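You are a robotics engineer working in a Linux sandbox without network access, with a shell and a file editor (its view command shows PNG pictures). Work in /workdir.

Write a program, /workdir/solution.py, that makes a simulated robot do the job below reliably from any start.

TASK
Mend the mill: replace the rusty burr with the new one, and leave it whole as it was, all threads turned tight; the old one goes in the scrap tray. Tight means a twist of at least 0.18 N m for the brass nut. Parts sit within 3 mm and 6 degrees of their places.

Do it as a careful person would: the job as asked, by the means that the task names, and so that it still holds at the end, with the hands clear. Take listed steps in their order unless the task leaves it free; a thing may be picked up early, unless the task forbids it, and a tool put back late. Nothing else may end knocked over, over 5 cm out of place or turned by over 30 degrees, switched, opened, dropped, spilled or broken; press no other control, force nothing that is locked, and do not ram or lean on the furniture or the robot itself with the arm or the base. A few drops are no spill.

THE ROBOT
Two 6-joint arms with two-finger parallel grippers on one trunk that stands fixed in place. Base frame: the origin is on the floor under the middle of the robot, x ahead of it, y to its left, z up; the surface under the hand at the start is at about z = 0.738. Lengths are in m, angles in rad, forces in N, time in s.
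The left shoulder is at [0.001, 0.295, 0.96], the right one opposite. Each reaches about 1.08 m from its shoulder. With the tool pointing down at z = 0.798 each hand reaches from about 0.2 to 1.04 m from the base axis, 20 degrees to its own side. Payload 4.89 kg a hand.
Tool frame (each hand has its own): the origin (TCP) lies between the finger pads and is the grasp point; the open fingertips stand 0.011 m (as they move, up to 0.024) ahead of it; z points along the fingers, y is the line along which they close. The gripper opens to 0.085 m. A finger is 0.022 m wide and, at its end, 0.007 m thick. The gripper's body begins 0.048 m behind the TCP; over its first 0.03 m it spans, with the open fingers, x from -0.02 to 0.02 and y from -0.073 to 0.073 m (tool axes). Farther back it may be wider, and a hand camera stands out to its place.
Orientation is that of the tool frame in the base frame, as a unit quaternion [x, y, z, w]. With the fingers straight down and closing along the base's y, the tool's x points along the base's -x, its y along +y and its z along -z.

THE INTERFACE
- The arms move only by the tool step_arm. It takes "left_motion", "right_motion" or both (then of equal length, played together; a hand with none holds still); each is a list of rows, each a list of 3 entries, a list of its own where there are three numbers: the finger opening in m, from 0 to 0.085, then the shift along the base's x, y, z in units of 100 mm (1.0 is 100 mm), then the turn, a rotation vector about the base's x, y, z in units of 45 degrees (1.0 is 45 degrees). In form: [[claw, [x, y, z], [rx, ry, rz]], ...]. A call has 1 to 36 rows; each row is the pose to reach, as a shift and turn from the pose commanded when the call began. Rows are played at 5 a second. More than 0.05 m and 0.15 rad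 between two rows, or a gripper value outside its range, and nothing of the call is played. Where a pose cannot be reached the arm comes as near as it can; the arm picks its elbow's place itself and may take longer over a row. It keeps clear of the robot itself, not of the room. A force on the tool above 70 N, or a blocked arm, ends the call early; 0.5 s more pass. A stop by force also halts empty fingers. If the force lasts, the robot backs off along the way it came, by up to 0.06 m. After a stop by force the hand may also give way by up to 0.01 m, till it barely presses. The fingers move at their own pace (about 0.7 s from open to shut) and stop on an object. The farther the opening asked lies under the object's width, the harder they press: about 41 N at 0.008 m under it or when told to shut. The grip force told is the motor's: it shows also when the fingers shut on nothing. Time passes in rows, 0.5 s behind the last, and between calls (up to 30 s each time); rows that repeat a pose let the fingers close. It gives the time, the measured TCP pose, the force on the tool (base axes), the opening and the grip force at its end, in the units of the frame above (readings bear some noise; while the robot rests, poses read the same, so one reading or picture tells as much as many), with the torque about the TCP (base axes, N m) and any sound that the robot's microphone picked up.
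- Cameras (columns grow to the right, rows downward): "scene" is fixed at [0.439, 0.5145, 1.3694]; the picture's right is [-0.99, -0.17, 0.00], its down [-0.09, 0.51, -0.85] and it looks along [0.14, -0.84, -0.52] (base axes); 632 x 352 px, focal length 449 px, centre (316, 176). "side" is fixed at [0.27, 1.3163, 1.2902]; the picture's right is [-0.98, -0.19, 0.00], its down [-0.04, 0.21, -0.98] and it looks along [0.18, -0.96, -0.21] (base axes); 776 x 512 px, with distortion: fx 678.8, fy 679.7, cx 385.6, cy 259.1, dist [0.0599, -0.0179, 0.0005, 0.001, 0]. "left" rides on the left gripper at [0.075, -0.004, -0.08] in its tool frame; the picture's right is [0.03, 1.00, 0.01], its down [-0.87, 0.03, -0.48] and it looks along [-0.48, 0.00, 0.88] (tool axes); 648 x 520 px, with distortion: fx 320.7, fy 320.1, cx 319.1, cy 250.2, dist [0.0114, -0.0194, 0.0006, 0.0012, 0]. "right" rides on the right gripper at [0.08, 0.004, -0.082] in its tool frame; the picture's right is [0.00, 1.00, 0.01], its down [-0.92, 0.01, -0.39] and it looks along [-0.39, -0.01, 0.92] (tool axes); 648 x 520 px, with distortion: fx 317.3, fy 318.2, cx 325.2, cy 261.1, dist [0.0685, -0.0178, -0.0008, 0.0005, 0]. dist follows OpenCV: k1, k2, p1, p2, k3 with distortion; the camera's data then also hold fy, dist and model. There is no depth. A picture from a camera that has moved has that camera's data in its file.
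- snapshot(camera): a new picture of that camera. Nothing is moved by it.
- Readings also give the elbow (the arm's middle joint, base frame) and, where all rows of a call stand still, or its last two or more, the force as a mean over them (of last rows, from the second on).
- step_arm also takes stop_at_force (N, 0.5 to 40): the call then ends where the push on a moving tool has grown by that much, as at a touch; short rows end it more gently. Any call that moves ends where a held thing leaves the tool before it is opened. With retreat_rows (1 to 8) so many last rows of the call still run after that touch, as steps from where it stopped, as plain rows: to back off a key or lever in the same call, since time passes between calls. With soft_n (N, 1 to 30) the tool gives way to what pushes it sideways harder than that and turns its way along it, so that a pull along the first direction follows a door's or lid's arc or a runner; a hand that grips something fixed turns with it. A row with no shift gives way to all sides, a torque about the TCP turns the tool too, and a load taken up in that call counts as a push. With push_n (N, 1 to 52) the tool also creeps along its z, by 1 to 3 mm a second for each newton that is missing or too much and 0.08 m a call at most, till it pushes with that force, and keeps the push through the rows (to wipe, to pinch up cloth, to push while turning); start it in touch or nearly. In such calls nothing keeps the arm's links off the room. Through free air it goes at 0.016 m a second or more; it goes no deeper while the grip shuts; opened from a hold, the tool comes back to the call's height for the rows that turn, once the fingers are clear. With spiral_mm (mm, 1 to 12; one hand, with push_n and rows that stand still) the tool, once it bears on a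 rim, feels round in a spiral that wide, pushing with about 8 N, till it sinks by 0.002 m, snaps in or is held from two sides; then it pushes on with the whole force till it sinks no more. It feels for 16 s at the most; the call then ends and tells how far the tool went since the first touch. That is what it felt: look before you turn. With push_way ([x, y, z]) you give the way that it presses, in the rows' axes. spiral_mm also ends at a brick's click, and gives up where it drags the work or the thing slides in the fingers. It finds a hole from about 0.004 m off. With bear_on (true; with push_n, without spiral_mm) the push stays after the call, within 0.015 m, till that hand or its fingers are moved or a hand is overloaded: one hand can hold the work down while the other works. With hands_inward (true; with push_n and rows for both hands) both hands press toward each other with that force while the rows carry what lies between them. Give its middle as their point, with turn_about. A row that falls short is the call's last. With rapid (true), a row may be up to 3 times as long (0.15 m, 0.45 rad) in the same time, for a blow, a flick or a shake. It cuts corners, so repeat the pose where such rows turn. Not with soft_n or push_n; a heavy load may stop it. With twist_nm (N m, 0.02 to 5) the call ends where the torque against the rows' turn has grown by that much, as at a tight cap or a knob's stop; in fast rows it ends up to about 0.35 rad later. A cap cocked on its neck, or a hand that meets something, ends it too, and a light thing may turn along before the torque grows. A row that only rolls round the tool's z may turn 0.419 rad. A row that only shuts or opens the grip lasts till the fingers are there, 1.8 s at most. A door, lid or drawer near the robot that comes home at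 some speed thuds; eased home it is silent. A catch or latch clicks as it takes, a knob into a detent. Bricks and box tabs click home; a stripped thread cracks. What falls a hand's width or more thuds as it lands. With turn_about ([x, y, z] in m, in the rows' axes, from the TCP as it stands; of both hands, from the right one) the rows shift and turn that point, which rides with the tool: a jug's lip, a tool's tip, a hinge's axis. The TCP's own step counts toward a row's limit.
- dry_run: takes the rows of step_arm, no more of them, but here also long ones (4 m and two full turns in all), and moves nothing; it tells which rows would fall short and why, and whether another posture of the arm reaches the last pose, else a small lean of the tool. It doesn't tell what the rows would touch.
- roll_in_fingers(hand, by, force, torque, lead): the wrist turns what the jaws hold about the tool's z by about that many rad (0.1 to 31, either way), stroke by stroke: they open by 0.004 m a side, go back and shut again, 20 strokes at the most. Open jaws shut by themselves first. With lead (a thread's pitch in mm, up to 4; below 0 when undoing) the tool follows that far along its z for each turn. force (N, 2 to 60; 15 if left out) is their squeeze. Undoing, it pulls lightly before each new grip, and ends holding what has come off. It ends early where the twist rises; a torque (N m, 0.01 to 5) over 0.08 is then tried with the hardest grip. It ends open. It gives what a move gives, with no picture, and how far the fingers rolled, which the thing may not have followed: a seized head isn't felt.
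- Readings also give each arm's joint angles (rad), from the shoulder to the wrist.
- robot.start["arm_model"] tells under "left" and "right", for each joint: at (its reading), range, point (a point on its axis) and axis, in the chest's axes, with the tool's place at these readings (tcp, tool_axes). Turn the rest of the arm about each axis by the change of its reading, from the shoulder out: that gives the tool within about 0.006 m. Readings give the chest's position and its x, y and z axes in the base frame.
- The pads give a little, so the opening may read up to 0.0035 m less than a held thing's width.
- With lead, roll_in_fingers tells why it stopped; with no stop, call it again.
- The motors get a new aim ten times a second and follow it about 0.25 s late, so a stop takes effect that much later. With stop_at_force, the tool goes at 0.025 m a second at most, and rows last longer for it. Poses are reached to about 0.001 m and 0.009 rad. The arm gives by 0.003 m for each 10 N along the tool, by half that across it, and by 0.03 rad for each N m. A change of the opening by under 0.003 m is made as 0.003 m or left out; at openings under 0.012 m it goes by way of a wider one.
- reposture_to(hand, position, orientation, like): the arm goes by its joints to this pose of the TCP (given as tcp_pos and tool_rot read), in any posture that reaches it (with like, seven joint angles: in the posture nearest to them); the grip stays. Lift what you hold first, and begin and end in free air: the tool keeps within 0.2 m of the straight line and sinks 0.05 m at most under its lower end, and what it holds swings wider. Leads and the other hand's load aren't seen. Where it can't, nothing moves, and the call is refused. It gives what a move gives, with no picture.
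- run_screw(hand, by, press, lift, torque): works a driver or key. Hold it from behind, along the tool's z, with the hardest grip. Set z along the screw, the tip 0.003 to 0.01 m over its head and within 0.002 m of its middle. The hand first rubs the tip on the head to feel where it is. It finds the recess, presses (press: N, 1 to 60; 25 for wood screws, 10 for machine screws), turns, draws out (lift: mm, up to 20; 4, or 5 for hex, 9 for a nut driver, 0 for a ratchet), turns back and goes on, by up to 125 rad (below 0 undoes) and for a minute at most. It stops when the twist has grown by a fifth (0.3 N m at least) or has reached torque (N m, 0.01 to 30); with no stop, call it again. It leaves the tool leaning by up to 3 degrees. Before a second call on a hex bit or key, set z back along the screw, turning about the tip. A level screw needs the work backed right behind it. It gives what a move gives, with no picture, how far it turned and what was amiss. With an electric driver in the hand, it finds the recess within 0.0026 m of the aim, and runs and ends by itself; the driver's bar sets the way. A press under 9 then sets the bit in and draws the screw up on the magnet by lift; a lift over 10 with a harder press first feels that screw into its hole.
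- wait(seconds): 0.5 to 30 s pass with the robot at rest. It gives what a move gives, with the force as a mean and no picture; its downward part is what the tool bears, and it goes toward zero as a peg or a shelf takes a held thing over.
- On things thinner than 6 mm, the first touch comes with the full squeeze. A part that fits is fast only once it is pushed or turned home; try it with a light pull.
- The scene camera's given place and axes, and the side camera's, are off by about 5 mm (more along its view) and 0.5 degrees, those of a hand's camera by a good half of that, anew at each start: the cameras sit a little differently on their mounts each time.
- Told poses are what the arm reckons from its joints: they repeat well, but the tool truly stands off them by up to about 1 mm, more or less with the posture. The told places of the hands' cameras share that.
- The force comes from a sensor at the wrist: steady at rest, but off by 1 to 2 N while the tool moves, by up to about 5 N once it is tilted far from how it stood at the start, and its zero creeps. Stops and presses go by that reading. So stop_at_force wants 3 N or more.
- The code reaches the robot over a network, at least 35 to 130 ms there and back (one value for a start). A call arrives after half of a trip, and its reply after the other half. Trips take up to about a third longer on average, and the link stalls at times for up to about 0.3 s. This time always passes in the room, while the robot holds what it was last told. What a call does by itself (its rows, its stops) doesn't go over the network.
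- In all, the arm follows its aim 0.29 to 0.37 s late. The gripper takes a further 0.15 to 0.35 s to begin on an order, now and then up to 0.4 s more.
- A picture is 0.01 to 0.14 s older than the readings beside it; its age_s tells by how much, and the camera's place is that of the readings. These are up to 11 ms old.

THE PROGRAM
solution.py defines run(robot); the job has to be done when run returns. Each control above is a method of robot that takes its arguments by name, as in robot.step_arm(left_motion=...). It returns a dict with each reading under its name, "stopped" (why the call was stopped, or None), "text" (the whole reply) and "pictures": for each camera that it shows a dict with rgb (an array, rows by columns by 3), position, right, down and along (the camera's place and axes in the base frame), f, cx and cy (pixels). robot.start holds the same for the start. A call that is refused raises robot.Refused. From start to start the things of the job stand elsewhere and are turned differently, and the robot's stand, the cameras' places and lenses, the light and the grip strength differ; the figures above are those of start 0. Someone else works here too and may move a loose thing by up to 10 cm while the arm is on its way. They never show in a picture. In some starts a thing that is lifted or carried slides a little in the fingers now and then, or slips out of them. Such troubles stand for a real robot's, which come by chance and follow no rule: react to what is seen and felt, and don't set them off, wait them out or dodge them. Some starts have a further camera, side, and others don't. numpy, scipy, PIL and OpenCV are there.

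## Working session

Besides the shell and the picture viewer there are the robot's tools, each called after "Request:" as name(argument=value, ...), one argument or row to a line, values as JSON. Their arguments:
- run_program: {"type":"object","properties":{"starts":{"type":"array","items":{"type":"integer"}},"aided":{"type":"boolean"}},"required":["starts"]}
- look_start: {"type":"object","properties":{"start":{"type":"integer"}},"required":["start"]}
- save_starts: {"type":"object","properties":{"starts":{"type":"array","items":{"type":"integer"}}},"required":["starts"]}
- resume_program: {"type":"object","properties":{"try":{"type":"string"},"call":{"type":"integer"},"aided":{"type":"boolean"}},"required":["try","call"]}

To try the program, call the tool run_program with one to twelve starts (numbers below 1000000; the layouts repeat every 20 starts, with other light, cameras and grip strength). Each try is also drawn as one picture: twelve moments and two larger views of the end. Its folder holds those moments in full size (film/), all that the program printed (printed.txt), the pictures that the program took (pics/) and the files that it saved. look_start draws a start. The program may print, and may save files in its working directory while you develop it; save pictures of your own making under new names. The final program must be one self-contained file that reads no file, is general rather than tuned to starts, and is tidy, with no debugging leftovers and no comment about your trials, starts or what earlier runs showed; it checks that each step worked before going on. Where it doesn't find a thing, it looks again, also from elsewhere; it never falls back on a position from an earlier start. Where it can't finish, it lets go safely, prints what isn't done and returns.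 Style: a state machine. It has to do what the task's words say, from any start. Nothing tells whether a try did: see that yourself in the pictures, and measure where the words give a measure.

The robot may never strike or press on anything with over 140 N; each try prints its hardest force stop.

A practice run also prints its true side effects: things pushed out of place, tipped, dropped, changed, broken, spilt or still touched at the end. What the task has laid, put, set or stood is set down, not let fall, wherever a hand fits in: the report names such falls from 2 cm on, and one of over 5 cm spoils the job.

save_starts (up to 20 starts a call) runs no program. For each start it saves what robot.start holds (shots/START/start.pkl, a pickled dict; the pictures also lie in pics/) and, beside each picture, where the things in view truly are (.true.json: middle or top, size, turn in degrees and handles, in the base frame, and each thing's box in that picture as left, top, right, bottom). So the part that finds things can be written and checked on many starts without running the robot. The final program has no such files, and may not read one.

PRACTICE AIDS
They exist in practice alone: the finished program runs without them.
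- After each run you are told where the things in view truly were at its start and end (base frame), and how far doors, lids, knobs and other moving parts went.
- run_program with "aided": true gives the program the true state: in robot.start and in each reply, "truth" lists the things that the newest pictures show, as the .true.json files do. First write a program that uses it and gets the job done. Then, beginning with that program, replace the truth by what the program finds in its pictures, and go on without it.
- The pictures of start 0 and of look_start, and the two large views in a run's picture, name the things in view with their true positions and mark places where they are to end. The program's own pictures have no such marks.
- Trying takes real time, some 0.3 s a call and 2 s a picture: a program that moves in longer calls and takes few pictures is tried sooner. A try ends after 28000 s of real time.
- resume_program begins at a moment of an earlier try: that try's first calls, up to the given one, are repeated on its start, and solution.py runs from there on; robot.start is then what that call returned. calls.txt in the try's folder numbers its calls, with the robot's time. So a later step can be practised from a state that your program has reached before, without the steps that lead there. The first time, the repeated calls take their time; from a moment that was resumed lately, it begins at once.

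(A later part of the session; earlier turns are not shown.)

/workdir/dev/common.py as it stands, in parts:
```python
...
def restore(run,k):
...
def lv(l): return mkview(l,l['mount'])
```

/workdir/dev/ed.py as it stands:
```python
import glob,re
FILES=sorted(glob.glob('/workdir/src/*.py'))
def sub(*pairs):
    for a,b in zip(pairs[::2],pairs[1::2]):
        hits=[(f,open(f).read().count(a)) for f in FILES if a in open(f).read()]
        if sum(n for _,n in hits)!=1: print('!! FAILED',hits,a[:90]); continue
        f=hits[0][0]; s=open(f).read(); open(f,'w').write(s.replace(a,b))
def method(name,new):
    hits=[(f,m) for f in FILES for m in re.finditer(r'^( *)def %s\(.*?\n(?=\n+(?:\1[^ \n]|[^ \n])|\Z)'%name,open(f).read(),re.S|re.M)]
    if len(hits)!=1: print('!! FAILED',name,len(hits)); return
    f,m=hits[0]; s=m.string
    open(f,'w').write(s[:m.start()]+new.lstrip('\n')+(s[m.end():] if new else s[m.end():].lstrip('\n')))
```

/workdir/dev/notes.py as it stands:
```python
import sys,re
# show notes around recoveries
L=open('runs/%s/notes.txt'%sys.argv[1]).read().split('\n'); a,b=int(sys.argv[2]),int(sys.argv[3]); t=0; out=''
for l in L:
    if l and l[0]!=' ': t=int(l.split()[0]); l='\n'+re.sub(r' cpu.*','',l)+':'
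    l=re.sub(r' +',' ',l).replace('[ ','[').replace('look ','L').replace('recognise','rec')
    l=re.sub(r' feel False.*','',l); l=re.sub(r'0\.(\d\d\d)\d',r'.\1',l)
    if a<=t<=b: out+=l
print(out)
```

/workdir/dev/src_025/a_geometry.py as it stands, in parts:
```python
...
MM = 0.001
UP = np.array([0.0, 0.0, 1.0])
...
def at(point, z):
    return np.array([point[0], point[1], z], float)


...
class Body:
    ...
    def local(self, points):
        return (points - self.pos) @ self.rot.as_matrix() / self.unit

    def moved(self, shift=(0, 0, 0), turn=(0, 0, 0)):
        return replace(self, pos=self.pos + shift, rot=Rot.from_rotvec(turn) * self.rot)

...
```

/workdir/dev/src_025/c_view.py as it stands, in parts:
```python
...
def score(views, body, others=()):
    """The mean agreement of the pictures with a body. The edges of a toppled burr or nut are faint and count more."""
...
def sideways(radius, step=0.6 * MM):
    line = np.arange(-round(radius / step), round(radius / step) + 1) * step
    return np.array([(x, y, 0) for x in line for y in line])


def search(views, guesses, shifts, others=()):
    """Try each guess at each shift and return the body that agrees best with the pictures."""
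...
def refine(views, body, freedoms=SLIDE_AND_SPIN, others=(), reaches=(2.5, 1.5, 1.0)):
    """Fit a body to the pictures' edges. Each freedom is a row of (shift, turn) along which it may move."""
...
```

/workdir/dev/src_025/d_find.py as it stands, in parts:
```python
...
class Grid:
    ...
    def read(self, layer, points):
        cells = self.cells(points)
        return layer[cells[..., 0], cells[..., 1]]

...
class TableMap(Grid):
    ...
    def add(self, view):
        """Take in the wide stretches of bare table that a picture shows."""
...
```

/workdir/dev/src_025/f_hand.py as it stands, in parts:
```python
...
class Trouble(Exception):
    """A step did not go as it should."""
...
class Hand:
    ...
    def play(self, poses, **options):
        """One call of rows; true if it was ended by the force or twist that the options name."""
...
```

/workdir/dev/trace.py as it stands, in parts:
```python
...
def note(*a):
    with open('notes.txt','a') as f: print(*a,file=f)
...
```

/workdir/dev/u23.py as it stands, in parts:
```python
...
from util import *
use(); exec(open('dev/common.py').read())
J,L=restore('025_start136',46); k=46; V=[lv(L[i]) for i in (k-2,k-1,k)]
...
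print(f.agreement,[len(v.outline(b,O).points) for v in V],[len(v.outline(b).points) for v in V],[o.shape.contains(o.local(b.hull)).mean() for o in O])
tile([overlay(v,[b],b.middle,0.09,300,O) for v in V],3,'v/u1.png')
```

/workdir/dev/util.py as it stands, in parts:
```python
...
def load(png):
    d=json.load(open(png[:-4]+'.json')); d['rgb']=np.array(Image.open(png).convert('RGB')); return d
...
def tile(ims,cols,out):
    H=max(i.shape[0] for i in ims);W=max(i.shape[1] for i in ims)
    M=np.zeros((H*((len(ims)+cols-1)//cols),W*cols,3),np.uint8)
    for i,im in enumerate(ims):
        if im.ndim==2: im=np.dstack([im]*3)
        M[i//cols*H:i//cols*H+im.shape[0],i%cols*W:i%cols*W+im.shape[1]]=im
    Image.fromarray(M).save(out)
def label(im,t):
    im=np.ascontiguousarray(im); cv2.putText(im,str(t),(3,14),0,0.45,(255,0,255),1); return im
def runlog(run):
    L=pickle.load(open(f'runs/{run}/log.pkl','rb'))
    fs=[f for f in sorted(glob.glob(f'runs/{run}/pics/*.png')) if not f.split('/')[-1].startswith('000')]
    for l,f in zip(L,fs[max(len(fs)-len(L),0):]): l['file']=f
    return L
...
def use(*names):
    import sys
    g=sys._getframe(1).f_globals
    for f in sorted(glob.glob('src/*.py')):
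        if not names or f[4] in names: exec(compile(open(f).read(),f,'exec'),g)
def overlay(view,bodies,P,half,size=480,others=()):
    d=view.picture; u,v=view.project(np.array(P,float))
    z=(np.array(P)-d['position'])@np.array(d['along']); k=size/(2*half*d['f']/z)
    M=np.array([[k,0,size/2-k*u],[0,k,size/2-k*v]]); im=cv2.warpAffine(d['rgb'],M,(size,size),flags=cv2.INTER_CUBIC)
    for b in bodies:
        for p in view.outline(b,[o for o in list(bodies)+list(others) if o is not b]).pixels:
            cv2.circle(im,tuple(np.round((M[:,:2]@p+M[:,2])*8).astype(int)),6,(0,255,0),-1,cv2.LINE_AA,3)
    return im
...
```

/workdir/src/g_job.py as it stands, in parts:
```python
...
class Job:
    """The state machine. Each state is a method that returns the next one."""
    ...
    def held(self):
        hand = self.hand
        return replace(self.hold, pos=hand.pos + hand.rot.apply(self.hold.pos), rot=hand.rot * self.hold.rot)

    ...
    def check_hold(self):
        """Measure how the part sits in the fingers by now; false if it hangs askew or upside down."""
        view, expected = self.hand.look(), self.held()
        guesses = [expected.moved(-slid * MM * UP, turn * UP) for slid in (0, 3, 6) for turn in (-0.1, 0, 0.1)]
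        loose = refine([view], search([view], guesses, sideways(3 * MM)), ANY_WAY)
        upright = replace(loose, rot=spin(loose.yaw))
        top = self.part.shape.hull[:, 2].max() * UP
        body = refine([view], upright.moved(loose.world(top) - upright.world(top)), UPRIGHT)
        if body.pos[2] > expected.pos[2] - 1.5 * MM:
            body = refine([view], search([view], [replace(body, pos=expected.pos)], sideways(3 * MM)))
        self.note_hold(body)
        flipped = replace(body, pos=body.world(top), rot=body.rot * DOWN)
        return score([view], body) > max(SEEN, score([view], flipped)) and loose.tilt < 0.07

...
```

View /workdir/runs/027_start147/film.png

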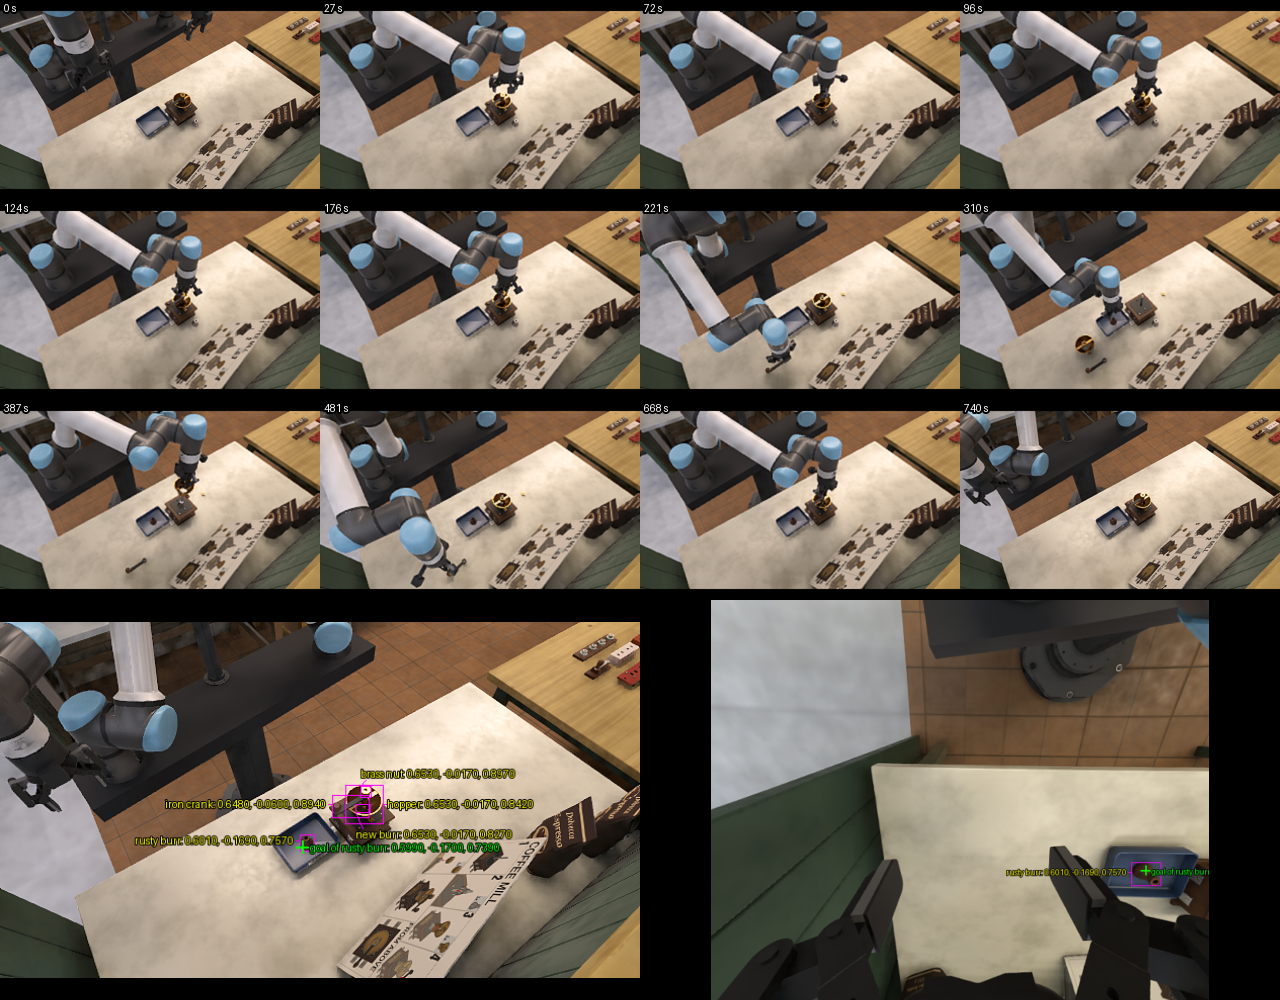

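```bash
cd /workdir && python3 dev/notes.py 027_start147 395 440 | cut -c1-400; cat > dev/u24.py <<'E'
import sys,time; sys.path.insert(0,'dev')
from util import *
use(); exec(open('dev/common.py').read())
run=sys.argv[1].replace('_','_start'); k=int(sys.argv[2])
J,L=restore(run,k); v=lv(L[k]); e=J.held()
for dz in range(-2,9):
    b=search([v],[e.moved(-dz*MM*UP,t*UP) for t in np.linspace(-.15,.15,13)],sideways(3*MM)); b=refine([v],b); print(dz,round(score([v],b),2),(b.pos-e.pos)*1000,round(np.degrees(b.yaw-e.yaw),1))
J.hand.look=lambda:v; J.check_hold(); b=J.held()
tile([overlay(v,[x],e.middle,0.06,450) for x in (e,b)],2,'v/u1.png')
E
k=$(python3 dev/notes.py 027_start147 395 440 | grep -o "L[0-9]* hold False" | tr -dc 0-9); python3 dev/u24.py 027_147 $k
```

```text
403 CHECK_FIT hopper: L29 on_shaft [.652 -0.017 .807] yaw -96.9 tilt 0.0 [0.67]
405 PICK crank: grip [.728 -.333 .762] yaw -7 pitch 0.00 w 21.0 room 30.0  L30 rec [.729 -.333 .732] yaw -96.8 tilt 0.0 [0.59] L31 rec [.729 -.333 .732] yaw -96.8 tilt 0.0 [0.59] L32 rec [.728 -.333 .732] yaw -96.8 tilt 0.0 [0.59] width .021
426 FIT crank: L33 hold False [0.2 -0.2 30. ] -> [1.2 0.1 30. ] [.652 -0.017 .910] yaw -96.3 tilt 0.0 [0.28, 0.05]
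433 MOVE_OUT crank: turning at [.732 -0.337 .732] -0.01 gap 0.060 feel True [0.1 -0.3 19.4] [-0.5, 0.3, 2.0]
-2 0.5 [-2.578  0.739  2.   ] 3.1
-1 0.56 [-1.76   0.469  1.   ] 2.9
0 0.52 [-0.964  0.172  0.   ] 2.8
1 0.46 [-0.43  -1.659 -1.   ] 2.9
2 0.43 [ 0.078 -2.815 -2.   ] 3.0
3 0.38 [ 1.289 -0.151 -3.   ] 2.7
4 0.35 [ 1.996 -0.358 -4.   ] 2.6
5 0.32 [ 2.779 -0.497 -5.   ] 2.4
6 0.3 [ 3.583 -0.678 -6.   ] 2.3
7 0.25 [ 3.313  0.305 -7.   ] 3.1
8 0.24 [ 3.741 -0.135 -8.   ] 3.3
```

View /workdir/v/u1.png

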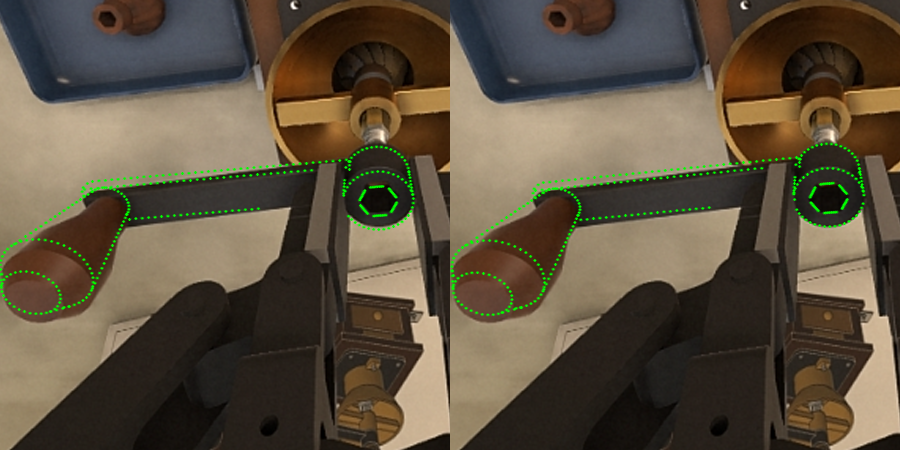

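```bash
cd /workdir/dev && python3 - <<'E'
from ed import *
sub("for slid in (0, 3, 6) for turn in (-0.1, 0, 0.1)]","for slid in (0, 3, 6) for turn in np.linspace(-0.15, 0.15, 11)]")
E
cd ..; cat dev/chaos.py; cat dev/trace.py | head -70; cat dev/mk.sh
```

```text
# ---- development: practise recovery by letting parts fall
class _Proxy:
    def __init__(s,r): s.r=r
    def __getattr__(s,n): return getattr(s.r,n)
    def snapshot(s,**k):
        r=s.r.snapshot(**k); CUR['truth']={t['name']:t for t in r.get('truth',[]) if 'centre' in t}; return r
def run(robot):
    CUR['rng']=np.random.default_rng(int(abs(robot.start['right_tcp_pos'][1])*1e6)+SEED); CUR['done']=set()
    Job(_Proxy(robot)).run()
SEED=0; PROB={'new burr':1,'rusty burr':0.4,'hopper':0.3,'crank':0.35,'brass nut':0.45}
_travel=Job.travel
def travel(J,point,yaw,pitch=0.0,claw=None):
    h=J.hand; rng=CUR['rng']; key=(CUR.get('state'),J and J.part)
    if h.holding and key[0] in ('park','fit','scrap') and key not in CUR['done']:
        CUR['done'].add(key)
        if rng.random()<PROB[J.part.name]:
            a=at(h.aim,point[2]+0.02); b=at(point,a[2]); f=rng.uniform(0.1,1) if key[0]!='fit' else rng.uniform(0,0.9); p=a+f*(b-a); u=(b-a)/np.linalg.norm(b-a)
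            _travel(J,p-0.03*u,h.yaw)
            if apart(p,J.mill.pos)>0.12: h.fly(yaw=h.middle_yaw(p)+rng.uniform(-2,2),pitch=rng.uniform(0.3,0.9))
            h.claw=h.width+0.008; h.holding=False
            try: h.play([(h.aim+u*0.008*(i+1),h.aim_rot) for i in range(6)])
            except Trouble: pass
            note('    CHAOS at',J.mill.local(h.pos).round(),h.pitch); raise Trouble('chaos')
    return _travel(J,point,yaw,pitch,claw)
Job.travel=travel
def _truth(J,r,*a):
    r=r[1]
    t=(CUR.get('truth') or {}).get({'crank':'iron crank'}.get(J.part.name,J.part.name))
    if t: note('    TRUTH',t['centre'],'tilt',t['tilt'],'foot %.0f'%((t['foot_top_z'][0]-J.table)*1e3),'local',J.mill.local(np.array(t['centre'])).round(),'err',r and ((r.middle-t['centre'])*1e3).round())
_wrap(Job,'examine',_truth)
TRIES=5


# ---- development trace
import pickle, time, functools
np.set_printoptions(suppress=True,linewidth=200,precision=4)
def note(*a):
    with open('notes.txt','a') as f: print(*a,file=f)
LOG=[]; CUR={}
def B(b): return 'None' if b is None else '%s yaw %.1f tilt %.1f'%(b.pos.round(4),np.degrees(b.yaw if abs(b.axis[2])>0.9 else bearing(b.axis)),np.degrees(np.arccos(np.clip(b.axis[2],-1,1))))
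def pk(b): return None if b is None else (b.pos,b.rot.as_quat(),b.unit)
def dump(J): return dict(mill=pk(J.mill),tray=J.tray and (pk(J.tray),np.ptp(J.tray.shape.bounds,axis=0)[:2]*MM),stack=[p.name for p in J.stack],where={p.name:pk(b) for p,b in J.where.items()},part=J.part and J.part.name,hold=pk(J.hold),scrapped=J.scrapped,tight=J.tight)
def _wrap(cls,name,after=None,before=None):
    f=getattr(cls,name)
    @functools.wraps(f)
    def g(self,*a,**k):
        if before: before(self,*a,**k)
        r=f(self,*a,**k)
        if after: after(self,r,*a,**k)
        return r
    setattr(cls,name,g)
def _look(h,v):
    J=CUR['job']; LOG.append(dict(side=h.side,pos=h.pos,rot=h.rot.as_quat(),w=h.width,mount=h.mount.copy(),state=CUR.get('state'),t=CUR['t'],truth=CUR.get('truth'),job=dump(J)))
    pickle.dump(LOG,open('log.pkl','wb')); note('    look',len(LOG)-1)
    if J.map is not None: pickle.dump((at(J.map.points[200,200],J.map.z),J.map.seen,J.map.bare,J.map.taken),open('maps.pkl','wb'))
def _read(h,r,reply):
    CUR['t']=reply['time_s']; CUR['F']=reply[h.side+'_force']
    if reply.get('heard'): note('    HEARD',reply['heard'],reply['time_s'])
    s=reply['stopped']
    if s and not any(w in s for w in ('as much as was asked','torque grew')): note('    STOP',reply['time_s'],h.pos,s[:110])
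_wrap(Hand,'look',_look); _wrap(Hand,'read',_read)
_wrap(Hand,'feel',lambda h,r,p,**k: note('    feel',r,((h.pos-p)*1e3).round(1),CUR['F']))
_wrap(Hand,'spiral',lambda h,r: note('    SPIRAL',h.pos))
_wrap(Hand,'release',None,lambda h,*a: abs(h.twist)>0.1 and note('    twist',h.twist))
_score=score
def score(*a,**k):
    r=_score(*a,**k); CUR.setdefault('sc',[]).append(round(float(r),2)); return r
for n in ('recognise','on_shaft','examine'): _wrap(Job,n,lambda J,r,*a,n=n,**k: note('   ',n,B(r[1] if n=='examine' else r),CUR.pop('sc',None)),lambda J,*a,**k: CUR.pop('sc',None))
_wrap(Job,'see_tray',lambda J,r,*a: note('    tray',B(r)))
_wrap(Job,'check_hold',lambda J,r: note('    hold',r,CUR['h0'],'->',(J.hold.pos*1e3).round(1),B(J.held()),CUR.pop('sc',None)),lambda J: CUR.update(h0=(J.hold.pos*1e3).round(1)))
_wrap(Job,'best_grip',lambda J,r,b,g,m: r[0] and note('    grip',r[0].tcp,'yaw %.0f pitch %.2f w %.1f room %.1f'%(np.degrees(r[0].yaw),r[0].pitch,r[0].width*1e3,r[1]*1e3),'ROUGH'*(m<0.015)))
_wrap(Hand,'grip',lambda h,r,*a,**k: CUR['state'][:4]=='pick' and note('    width',h.width))
_wrap(Job,'turning_place',lambda J,r,roll,pitch: note('    turning at',r[0],'%.2f'%(r[1]-J.hand.middle_yaw(r[0])),'gap %.3f'%J.clearance(r[0]+0.03*UP,r[1],pitch,0.06)))
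def _state(n):
    def f(J):
        CUR.update(job=J,state=n); note('%.0f'%CUR['t'],n.upper(),J.part and J.part.name,'cpu %.0f'%time.process_time())
        if n=='map_table': note('    mill',B(J.mill),round(J.mill.unit*1e3,4),'table %.4f'%J.table,(J.right.mount*1e3).round(1),CUR.pop('sc',None))
    return f
for n in 'find_mill measure_mill map_table pick unscrew park scrap check_scrap fit check_fit screw inspect recover find_part turn_up catch move_out pick_out give_up'.split():
    if hasattr(Job,n): _wrap(Job,n,None,_state(n))
cd /workdir; cat src/*.py "$@" > solution.py; python3 -c "import runpy; runpy.run_path('solution.py')"; wc -l solution.py
```

```bash
cd /workdir && python3 - <<'E'
s=open('dev/chaos.py').read()
a=s.index('SEED=0'); b=s.index('Job.travel=travel')
s=s[:a]+'''SEED=1; PROB={'new burr':0.6,'rusty burr':0.5,'hopper':0.45,'crank':0.4,'brass nut':0.35}
_travel=Job.travel
def travel(J,point,yaw,pitch=0.0,claw=None):
    h=J.hand; rng=CUR['rng']; key=(CUR.get('state'),J and J.part)
    if h.holding and key[0] in ('park','fit','scrap') and key not in CUR['done']:
        CUR['done'].add(key)
        if rng.random()<PROB[J.part.name]:
            a=at(h.aim,point[2]); b=at(point,a[2]); u=(b-a)/np.linalg.norm(b-a); d=rng.uniform(0.004,0.035)
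            p=b-d*u if key[0]=='fit' or key[0]=='scrap' and rng.random()<0.5 else a+d*u
            _travel(J,p,yaw if key[0]=='fit' else h.yaw)
            h.claw=h.width+0.008; h.holding=False
            try: h.play([(h.aim,h.aim_rot) for i in range(4)])
            except Trouble: pass
            note('    CHAOS at',J.mill.local(h.pos).round(),h.pitch); raise Trouble('chaos')
    return _travel(J,point,yaw,pitch,claw)
'''+s[b:].replace('TRIES=5','TRIES=7')
open('dev/chaos2.py','w').write(s)
E
sh dev/mk.sh dev/trace.py dev/chaos2.py
```

```text
1554 solution.py
```

Request:
run_program(
  starts=[20,21,22,23,24,25],
  aided=true,
)

```text
start 20: the program ran to its end; ended at 761 s after 355 calls; force stops 0; side effects: none; picture: runs/028_start20/film.png
truly, at the start (base frame, m): new burr middle [0.679, -0.006, 0.756], turned 97.0 degrees; hopper middle [0.587, -0.115, 0.845], turned -105.0 degrees; iron crank middle [0.577, -0.157, 0.896], turned -105.0 degrees; brass nut middle [0.587, -0.115, 0.9], turned -105.0 degrees; rusty burr middle [0.587, -0.115, 0.83], turned -105.0 degrees; scrap tray top [0.544, -0.423, 0.742], turned -89.0 degrees; scrap tray middle [0.544, -0.423, 0.752], turned -89.0 degrees; coffee bean bag middle [0.839, -0.71, 0.84], turned -54.0 degrees
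truly, at the end (base frame, m): new burr middle [0.588, -0.116, 0.83], turned 75.0 degrees; hopper middle [0.588, -0.115, 0.845], turned -105.0 degrees; iron crank middle [0.577, -0.157, 0.896], turned -105.0 degrees; brass nut middle [0.587, -0.115, 0.9], turned 164.0 degrees; rusty burr middle [0.547, -0.423, 0.76], turned -136.0 degrees; scrap tray top [0.543, -0.424, 0.742], turned -88.0 degrees; scrap tray middle [0.543, -0.424, 0.752], turned -88.0 degrees
fit, new burr: it slipped out of the fingers
fit, crank: chaos
The mill is mended and the rusty burr is in the scrap tray.

start 21: the program ran to its end; ended at 2797 s after 1182 calls; force stops 0; side effects: mill old burr was dropped, not set down; mill burr was dropped, not set down; mill crank was dropped, not set down; mill hopper was dropped, not set down; picture: runs/028_start21/film.png
truly, at the start (base frame, m): new burr middle [0.702, 0.249, 0.765], turned -160.0 degrees; hopper middle [0.645, 0.004, 0.858], turned -88.0 degrees; iron crank middle [0.647, -0.04, 0.911], turned -88.0 degrees; brass nut middle [0.645, 0.004, 0.915], turned -88.0 degrees; rusty burr middle [0.645, 0.004, 0.842], turned -88.0 degrees; scrap tray top [0.698, -0.274, 0.751], turned -103.0 degrees
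truly, at the end (base frame, m): new burr middle [0.645, 0.004, 0.842], turned 153.0 degrees; hopper middle [0.645, 0.005, 0.858], turned 92.0 degrees; iron crank middle [0.646, -0.04, 0.911], turned -88.0 degrees; brass nut middle [0.645, 0.004, 0.915], turned -96.0 degrees; rusty burr middle [0.705, -0.27, 0.769], turned 62.0 degrees; scrap tray top [0.704, -0.27, 0.751], turned -105.0 degrees
park, crank: chaos
scrap, rusty burr: chaos
pick_out, crank: it is no longer where it was
park, new burr: chaos
pick, new burr: it is no longer where it was
fit, hopper: chaos
pick_out, crank: it is no longer where it was
find_part, crank: the arm fell short
fit, brass nut: chaos
pick_out, brass nut: it is no longer where it was
pick_out, brass nut: it is no longer where it was
The mill is mended and the rusty burr is in the scrap tray.

start 22: the program ran to its end; ended at 1206 s after 406 calls; force stops 0; side effects: none; picture: runs/028_start22/film.png
truly, at the start (base frame, m): new burr middle [0.523, 0.098, 0.759], turned 69.0 degrees; hopper middle [0.516, -0.125, 0.85], turned -96.0 degrees; iron crank middle [0.511, -0.17, 0.902], turned -96.0 degrees; brass nut middle [0.516, -0.125, 0.91], turned -28.0 degrees; rusty burr middle [0.516, -0.125, 0.835], turned -96.0 degrees; scrap tray top [0.524, -0.439, 0.744], turned -76.0 degrees; scrap tray middle [0.524, -0.439, 0.753], turned -76.0 degrees
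truly, at the end (base frame, m): new burr middle [0.523, 0.098, 0.759], turned 69.0 degrees; hopper middle [0.521, -0.113, 0.857], turned -70.0 degrees; iron crank middle [0.47, -0.357, 0.764], turned 135.0 degrees; brass nut middle [0.636, 0.024, 0.749], turned 178.0 degrees; rusty burr middle [0.516, -0.125, 0.835], turned -96.0 degrees; scrap tray top [0.524, -0.44, 0.744], turned -76.0 degrees; scrap tray middle [0.524, -0.44, 0.753], turned -76.0 degrees
park, crank: chaos
find_part, crank: the arm fell short
park, hopper: chaos
Not finished: the new burr is not on the mill; the hopper is not on the mill; the crank is not on the mill; the brass nut is not on the mill; the rusty burr is not in the scrap tray; the nut has not been tightened.

start 23: the program ran to its end; ended at 1212 s after 489 calls; force stops 0; side effects: mill old burr was dropped, not set down; picture: runs/028_start23/film.png
truly, at the start (base frame, m): new burr middle [0.473, 0.137, 0.763], turned 53.0 degrees; hopper middle [0.542, -0.047, 0.852], turned -91.0 degrees; iron crank middle [0.542, -0.09, 0.903], turned -91.0 degrees; brass nut middle [0.542, -0.047, 0.907], turned -91.0 degrees; rusty burr middle [0.542, -0.047, 0.837], turned -91.0 degrees; scrap tray top [0.596, -0.335, 0.75], turned -108.0 degrees; scrap tray middle [0.596, -0.335, 0.761], turned -108.0 degrees; leaflet middle [0.858, -0.172, 0.882], turned -82.0 degrees
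truly, at the end (base frame, m): new burr middle [0.473, 0.137, 0.763], turned 53.0 degrees; hopper middle [0.459, -0.226, 0.778], turned -91.0 degrees; iron crank middle [0.504, -0.318, 0.757], turned -116.0 degrees; brass nut middle [0.606, 0.133, 0.754], turned -7.0 degrees; rusty burr middle [0.588, -0.308, 0.768], turned -77.0 degrees; scrap tray top [0.596, -0.336, 0.75], turned -108.0 degrees
park, crank: chaos
scrap, rusty burr: chaos
pick_out, rusty burr: it is no longer where it was
pick_out, rusty burr: it is no longer where it was
find_part, rusty burr: the arm fell short
find_part, rusty burr: the arm fell short
recover, rusty burr: the arm fell short
recover, rusty burr: the arm fell short
recover, rusty burr: the arm fell short
The hand could not be taken away: the arm fell short
Not finished: the new burr is not on the mill; the hopper is not on the mill; the crank is not on the mill; the brass nut is not on the mill; the rusty burr is not in the scrap tray; the nut has not been tightened.

start 24: the program ran to its end; ended at 1252 s after 586 calls; force stops 0; side effects: none; picture: runs/028_start24/film.png
truly, at the start (base frame, m): new burr middle [0.405, 0.17, 0.767], turned -87.0 degrees; hopper middle [0.562, 0.143, 0.859], turned -76.0 degrees; iron crank middle [0.573, 0.099, 0.913], turned -76.0 degrees; brass nut middle [0.562, 0.143, 0.917], turned -76.0 degrees; rusty burr middle [0.562, 0.143, 0.844], turned -76.0 degrees; scrap tray top [0.692, -0.113, 0.752], turned -59.0 degrees
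truly, at the end (base frame, m): new burr middle [0.561, 0.143, 0.844], turned -76.0 degrees; hopper middle [0.562, 0.143, 0.859], turned -76.0 degrees; iron crank middle [0.517, -0.092, 0.767], turned -76.0 degrees; brass nut middle [0.541, 0.154, 0.874], turned -167.0 degrees; rusty burr middle [0.694, -0.112, 0.77], turned -180.0 degrees; scrap tray top [0.692, -0.113, 0.752], turned -59.0 degrees
park, hopper: chaos
pick, rusty burr: the fingers met something
pick, rusty burr: the fingers met something
pick_out, rusty burr: it is no longer where it was
scrap, rusty burr: chaos
fit, brass nut: chaos
pick, brass nut: it is no longer where it was
pick_out, brass nut: the hand met something
pick, hopper: the fingers met something
pick, hopper: the fingers met something
pick, hopper: the arm fell short
recover, hopper: the arm fell short
pick, hopper: the fingers met something
Not finished: the crank is not on the mill; the brass nut is not on the mill; the nut has not been tightened.

start 25: the program ran to its end; ended at 382 s after 192 calls; force stops 0; side effects: none; picture: runs/028_start25/film.png
truly, at the start (base frame, m): new burr middle [0.447, 0.151, 0.753], turned 135.0 degrees; hopper middle [0.657, 0.136, 0.842], turned -79.0 degrees; iron crank middle [0.665, 0.094, 0.894], turned -79.0 degrees; brass nut middle [0.657, 0.136, 0.897], turned -79.0 degrees; rusty burr middle [0.657, 0.136, 0.827], turned -79.0 degrees; scrap tray top [0.737, -0.15, 0.739], turned -95.0 degrees
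truly, at the end (base frame, m): new burr middle [0.447, 0.151, 0.753], turned 135.0 degrees; hopper middle [0.657, 0.136, 0.842], turned -79.0 degrees; iron crank middle [0.602, -0.087, 0.753], turned -79.0 degrees; brass nut middle [0.635, 0.13, 0.857], turned 25.0 degrees; rusty burr middle [0.657, 0.136, 0.827], turned -79.0 degrees; scrap tray top [0.737, -0.15, 0.739], turned -95.0 degrees
park, brass nut: chaos
pick, hopper: the fingers met something
pick, hopper: the fingers met something
pick, hopper: the fingers met something
pick, hopper: the fingers met something
pick, hopper: the fingers met something
pick, hopper: the fingers met something
pick, hopper: the fingers met something
Not finished: the new burr is not on the mill; the crank is not on the mill; the brass nut is not on the mill; the rusty burr is not in the scrap tray; the nut has not been tightened.
```

```bash
cd /workdir && sh dev/mk.sh dev/trace.py; python3 dev/notes.py 028_start25 170 300 | cut -c1-520; echo ----; python3 dev/notes.py 028_start24 200 1300 | grep -vE "^[0-9]+ (CHECK|PARK|SCRAP|RECOVER [a-z ]*:$)" | sed -E 's/L[0-9]+ rec \[[^]]*\] yaw [-0-9.]* tilt/r/g' | cut -c1-400
```

```text
1522 solution.py

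181 PARK brass nut: CHAOS at [-20. -10. 145.] -4.427989975713191e-05
186 RECOVER brass nut:
188 FIND_PART brass nut: L13 on_shaft None [0.04] L14 L15 L16 L17 L18 L19 L20
218 PICK crank: grip [.657 .136 .905] yaw 11 pitch 0.00 w 20.8 room 9.0  width .021
228 PARK crank: feel True [0.2 -0.4 9.4] [0.2, 0.3, 1.0] L21 rec [0.594 -.044 0.734 ] yaw -79.1 tilt 0.0 [0.63]
244 PICK hopper: grip [.657 .136 .880] yaw 101 pitch 0.00 w 20.8 room 5.8  feel True [-0. -0.2 10.9] [-0.1, 0.7, 2.5]
255 RECOVER hopper:
259 FIND_PART hopper: L22 on_shaft [.657 .136 .808] yaw -79.3 tilt 0.0 [0.68]
263 PICK hopper: grip [.657 .136 .881] yaw -79 pitch 0.00 w 20.8 room 6.3  feel True [0.7 0.1 10.2] [0.8, 0.3, 2.2]
273 RECOVER hopper:
277 FIND_PART hopper: L23 on_shaft [.657 .136 .808] yaw -79.3 tilt 0.0 [0.67]
282 PICK hopper: grip [.657 .136 .880] yaw 101 pitch 0.00 w 20.8 room 0.9  feel True [0.2 -0.1 10.7] [0.2, 0.3, 2.1]
291 RECOVER hopper:
295 FIND_PART hopper: L24 on_shaft [.657 .136 .808] yaw -79.3 tilt 0.0 [0.67]
300 PICK hopper: grip [.657 .136 .880] yaw -79 pitch 0.00 w 20.8 room 1.0  feel True [-0.2 0.1 10.6] [-0.9, 0.2, 2.2]
----

210 PICK crank: grip [.562 .143 .923] yaw 14 pitch 0.00 w 21.6 room 9.0  width .021
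238 PICK hopper: grip [.562 .143 .897] yaw 104 pitch 0.00 w 21.6 room 4.2  width .021
264 FIND_PART hopper: L16 on_shaft None [0.12] L17 L18 L19 L20 examine [.569 .133 .827] yaw 75.9 tilt 6.5 [0.28, 0.37] TRUTH [0.569, 0.132, 0.866] tilt 16 foot 69 local [12. 4. 41.] err [2. -2. -4.] L21 L22 L23 examine [.427 .281 .770] yaw 20.1 tilt 67.5 [0.04, 0.06, 0.06] TRUTH [0.569, 0.132, 0.866] tilt 16 foot 69 local [12. 4. 41.] err [-111. 160. -82.] L24 L25 L26 L27 L28 L29 L30 L31 examine N
418 PICK rusty burr: grip [.562 .143 .874] yaw 104 pitch 0.00 w 19.6 room -5.7  feel True [0.4 0.5 39.6] [-0.8, 0.6, 1.9]
438 FIND_PART rusty burr: L41 on_shaft [.562 .143 .824] yaw -74.4 tilt 0.0 [0.3]
443 PICK rusty burr: grip [.562 .143 .874] yaw -74 pitch 0.00 w 19.6 room -5.9  feel True [0.7 0. 39.4] [-0.5, 0.6, 1.8]
456 FIND_PART rusty burr: L42 on_shaft None [0.3] L43 L44 L45 L46 examine [.609 .195 .842] yaw -165.9 tilt 104.1 [0.24, 0.05, 0.17, 0.27, 0.23, 0.05, 0.33] TRUTH [0.562, 0.143, 0.844] tilt 0 foot 79 local [0. -0. 20.] err [30. 48. -6.] L47 L48 L49 examine [.590 .209 0.844 ] yaw -76.9 tilt 107.5 [0.04, 0.06, 0.26, 0.3, 0.2, 0.05, 0.33] TRUTH [0.562, 0.143, 0.844] tilt 0 foot 79 local [0. -0. 20.] e
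552 PICK rusty burr: grip [.599 .172 .856] yaw 13 pitch -0.26 w 38.7 room -9.2 
552 PICK_OUT rusty burr: grip [.598 0.168 .852] yaw 28 pitch 0.00 w 36.1 room -9.2 ROUGH
552 PICK hopper: grip [.571 .128 .901] yaw 76 pitch 0.00 w 21.6 room 2.0  r 6.5 [0.44] r 6.5 [0.46] r 6.5 [0.46] width .022
589 PICK rusty burr: grip [.599 .172 .856] yaw 13 pitch -0.26 w 38.7 room -9.2 
589 PICK_OUT rusty burr: grip [.596 0.178 0.851 ] yaw 103 pitch 0.25 w 44.6 room 2.9 ROUGH L61 rec None [0.26]
604 FIND_PART rusty burr: L62 on_shaft [.562 .143 .824] yaw -75.7 tilt 0.0 [0.43]
608 PICK rusty burr: grip [.562 .143 .874] yaw 44 pitch 0.00 w 19.6 room -0.2  width .019
632 FIND_PART rusty burr: L63 on_shaft None [0.1] L64 L65 L66 L67 examine [0.577 .113 .823] yaw -15.7 tilt 0.0 [0.51, 0.04, 0.26, 0.22, 0.2, 0.05, 0.51] TRUTH [0.577, 0.113, 0.844] tilt 0 foot 79 local [31. 7. 20.] err [0. 0. -2.]
652 PICK rusty burr: grip [0.577 .113 .874] yaw 119 pitch 0.00 w 19.6 room 9.0  r 0.0 [0.53] r 0.0 [0.47] r 0.0 [0.49] width .019
694 PICK new burr: grip [.405 0.171 .796] yaw 38 pitch 0.00 w 19.6 room 30.0  r 0.0 [0.48] r 0.0 [0.46] r 0.0 [0.44] width .019
713 FIT new burr: L77 hold True [-0.2 0. 50.6] -> [-0.4 -0.2 50.6] [.562 0.143 .929] yaw -17.3 tilt 0.0 [0.55, 0.24]
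737 PICK hopper: grip [.646 -.300 .820] yaw 87 pitch 0.00 w 21.6 room 30.0  r 0.0 [0.66] r 0.0 [0.64] r 0.0 [0.56] width .021
757 FIT hopper: L82 hold True [-0.4 -0.7 74.3] -> [-0.4 0.1 74.3] [.561 .142 .929] yaw -75.6 tilt 0.0 [0.51, 0.03]
783 PICK crank: grip [.503 -0.049 .776] yaw 15 pitch 0.00 w 21.6 room 30.0  r 0.0 [0.61] r 0.0 [0.57] r 0.0 [0.56] width .021
805 FIT crank: L87 hold True [-0.1 -0.3 29.9] -> [0. -0.3 29.9] [.561 .143 .929] yaw -75.9 tilt 0.0 [0.53, -0.01]
822 PICK brass nut: grip [.470 .311 .773] yaw 57 pitch 0.00 w 25.7 room 30.0  r 0.0 [0.68] r 0.0 [0.68] r 0.0 [0.73] width .025
844 FIT brass nut: CHAOS at [-26. -7. 144.] -.000984281208010506
856 FIND_PART brass nut: L92 on_shaft None [0.07] L93 L94 L95 L96 examine [.518 .194 .834] yaw 104.7 tilt 76.7 [0.04, 0.01, 0.18, 0.04, 0.07, 0.1, 0.05, 0.4, 0.07, 0.26, 0.15, 0.12, 0.24, -0.01, 0.3, 0.22, 0.2] TRUTH [0.54, 0.151, 0.875] tilt 52 foot 112 local [-12. -19. 49.] err [-24. 52. -39.]
883 PICK brass nut: grip [.513 .213 .852] yaw -75 pitch -0.26 w 25.7 room 12.4  L97 rec None [0.07]
906 FIND_PART brass nut: L98 L99 L100 L101 examine [.530 .105 .825] yaw 14.7 tilt 2.9 [0.16, 0.09, -0.04, 0.13, 0.16, 0.11, 0.07, 0.05, 0.26, 0.06, 0.21, 0.14, 0.1, 0.27, 0.1, 0.36, 0.2, 0.17, 0.36] TRUTH [0.54, 0.151, 0.875] tilt 52 foot 112 local [-12. -19. 49.] err [-9. -46. -41.] L102 L103 L104 L105 L106 L107 examine None None TRUTH [0.54, 0.151, 0.875] tilt 52 foot 112 local [-12. -19. 49.] e
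1039 PICK brass nut: grip [.753 .304 .780] yaw 116 pitch -0.26 w 25.7 room -45.9 
1039 PICK_OUT brass nut: grip [.750 .319 .779] yaw -94 pitch -0.25 w 28.1 room 14.0 ROUGH feel True [0.1 1.7 4.4] [-2.1, -0.5, 2.4]
1077 FIND_PART brass nut: L120 L121 L122 L123 L124 examine None None TRUTH [0.54, 0.151, 0.875] tilt 52 foot 112 local [-12. -19. 49.] err None L125 L126 L127 L128 L129
1125 PICK crank: grip [.562 .142 .923] yaw 14 pitch 0.00 w 21.6 room 8.7  width .022
1158 PICK hopper: grip [.562 .143 .897] yaw 104 pitch 0.00 w 21.6 room 3.8  feel True [-0.9 0.1 6.8] [-0.8, 1.0, -0.5]
1174 FIND_PART hopper: L131 on_shaft [.562 .143 .824] yaw -76.0 tilt 0.0 [0.61]
1179 PICK hopper: grip [.562 .143 .898] yaw -76 pitch 0.00 w 21.6 room 5.1  feel True [-0.7 0. 5.4] [-2.2, 0.5, 0.3]
1193 FIND_PART hopper: L132 on_shaft [.562 .143 .824] yaw -75.9 tilt 0.0 [0.6]
1198 PICK hopper: grip [.562 .143 .898] yaw 104 pitch 0.00 w 21.6 room 0.5 
1219 FIND_PART hopper: L133 on_shaft [.562 .143 .824] yaw -75.8 tilt 0.0 [0.62]
1224 PICK hopper: grip [.562 .143 .898] yaw -76 pitch 0.00 w 21.6 room 0.4  feel True [-0.9 -0.3 5.3] [-2.6, 0.0, 0.8]
1238 FIND_PART hopper: L134 on_shaft [.562 .143 .824] yaw -76.1 tilt 0.0 [0.61]
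1243 GIVE_UP hopper:
```

```bash
cd /workdir && python3 dev/notes.py 028_start22 150 420 | sed -E 's/L[0-9]+ rec \[[^]]*\] yaw [-0-9.]* tilt/r/g' | cut -c1-500; cat > dev/pv.py <<'E'
import sys; sys.path.insert(0,'dev')
from util import *
ims=[]
for a in sys.argv[1:]:
    run,ks=a.split(':'); L=runlog(run.replace('_','_start'))
    for k in ks.split(','): ims.append(label(cv2.resize(load(L[int(k)]['file'])['rgb'][30:430,110:540],(344,320),interpolation=cv2.INTER_AREA),run+':'+k))
tile(ims,min(4,len(ims)),'v/u1.png')
E
python3 dev/pv.py 028_25:13 028_24:92,16,18
```

```text
170 PARK brass nut: feel True [-0. 0.3 10.8] [0.0, 0.1, 0.9] r 0.0 [0.68]
189 PICK crank: grip [.515 -.124 .913] yaw -6 pitch 0.00 w 21.4 room 8.8  width .021
201 PARK crank: HEARD thud 205.7 CHAOS at [-6. 2. 147.] .000983180771299183
206 RECOVER crank:
208 FIND_PART crank: L14 on_shaft None [0.17] L15 L16 L17 L18 examine [.520 -.366 .748] yaw -128.7 tilt 80.0 [0.11, 0.12, 0.33, 0.16, 0.36] TRUTH [0.47, -0.357, 0.764] tilt 84 foot -5 local [228. -21. -49.] err [4. 4. -14.] L19 L20 L21 examine [.526 -.177 0.831 ] yaw 125.5 tilt 165.0 [0.07, 0.13, 0.12, 0.13, 0.08, 0.02, 0.13, 0.17, 0.12] TRUTH [0.47, -0.357, 0.764] tilt 84 foot -5 local [228. -21. -49.] err [29. 219. 60.] L22 L23 L24 L25 examine [0.567 -.168 0.831 ] yaw 86.0 tilt 165.0 [0.11, 0.
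362 RECOVER crank:
366 FIND_PART crank: L28 L29 L30 L31 examine [.519 -0.367 .748] yaw -129.5 tilt 80.0 [0.12, 0.14, 0.35, 0.16, 0.37] TRUTH [0.47, -0.357, 0.764] tilt 84 foot -5 local [228. -21. -49.] err [3. 4. -14.] L32 L33 L34 examine [.467 -0.187 .825] yaw 80.6 tilt 80.0 [0.13, 0.13, 0.12, 0.07, 0.13, 0.15, 0.13, 0.11, 0.16] TRUTH [0.47, -0.357, 0.764] tilt 84 foot -5 local [228. -21. -49.] err [45. 182. 63.] L35 L36 L37 L38 examine [.567 -.167 0.831 ] yaw 84.8 tilt 165.0 [0.1, 0.11, 0.1, 0.1, 0.09, 0.06, 0.1
```

View /workdir/v/u1.png

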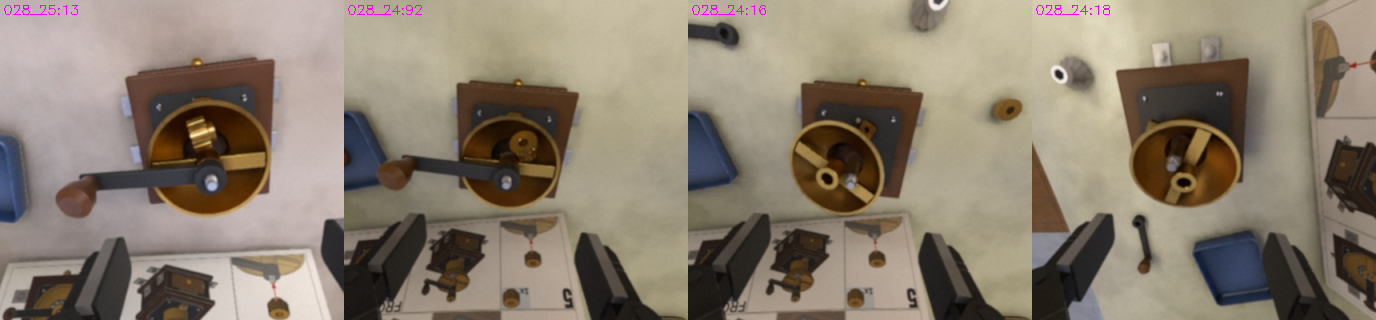

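```bash
cd /workdir && cat > dev/slips.py <<'E'
import glob,re,numpy as np,collections
rows=collections.defaultdict(list); n=0
for d in sorted(glob.glob('runs/0*')):
    try: t=open(d+'/notes.txt').read()
    except: continue
    m=re.search(r'mill \[([^\]]*)\]',t)
    if not m or 'CHAOS' in t: continue
    n+=1; mill=np.array(m.group(1).split(),float); st=''
    for l in t.splitlines():
        if l[0]!=' ': st=' '.join(l.split()[1:-2])
        if 'left the tool' in l:
            p=np.array(re.search(r'\[([^\]]*)\]',l).group(1).split(),float); rows[st].append('%d/%d'%(np.linalg.norm((p-mill)[:2])*1e3,(p-mill)[2]*1e3))
print(n)
for k,v in sorted(rows.items()): print(k,len(v),' '.join(v))
E
python3 dev/slips.py
```

```text
60
FIT brass nut 3 211/147 206/56 207/44
FIT crank 11 232/100 71/147 172/39 270/150 185/148 199/71 324/77 0/145 174/97 129/72 329/34
FIT hopper 3 206/107 206/102 316/102
FIT new burr 9 210/72 69/167 222/158 8/167 219/103 35/169 81/170 34/173 156/168
PARK brass nut 5 103/147 192/142 142/145 190/-7 213/-8
PARK crank 10 158/-4 215/-19 191/33 193/-2 255/94 0/150 0/149 3/147 202/-7 154/149
PARK hopper 2 287/38 189/38
PICK crank 1 353/-46
PICK hopper 3 0/114 0/140 0/131
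PICK rusty burr 3 0/74 0/136 0/63
SCRAP rusty burr 1 255/169
TURN_UP brass nut 3 402/172 408/154 401/-23
TURN_UP crank 2 198/177 280/178
```

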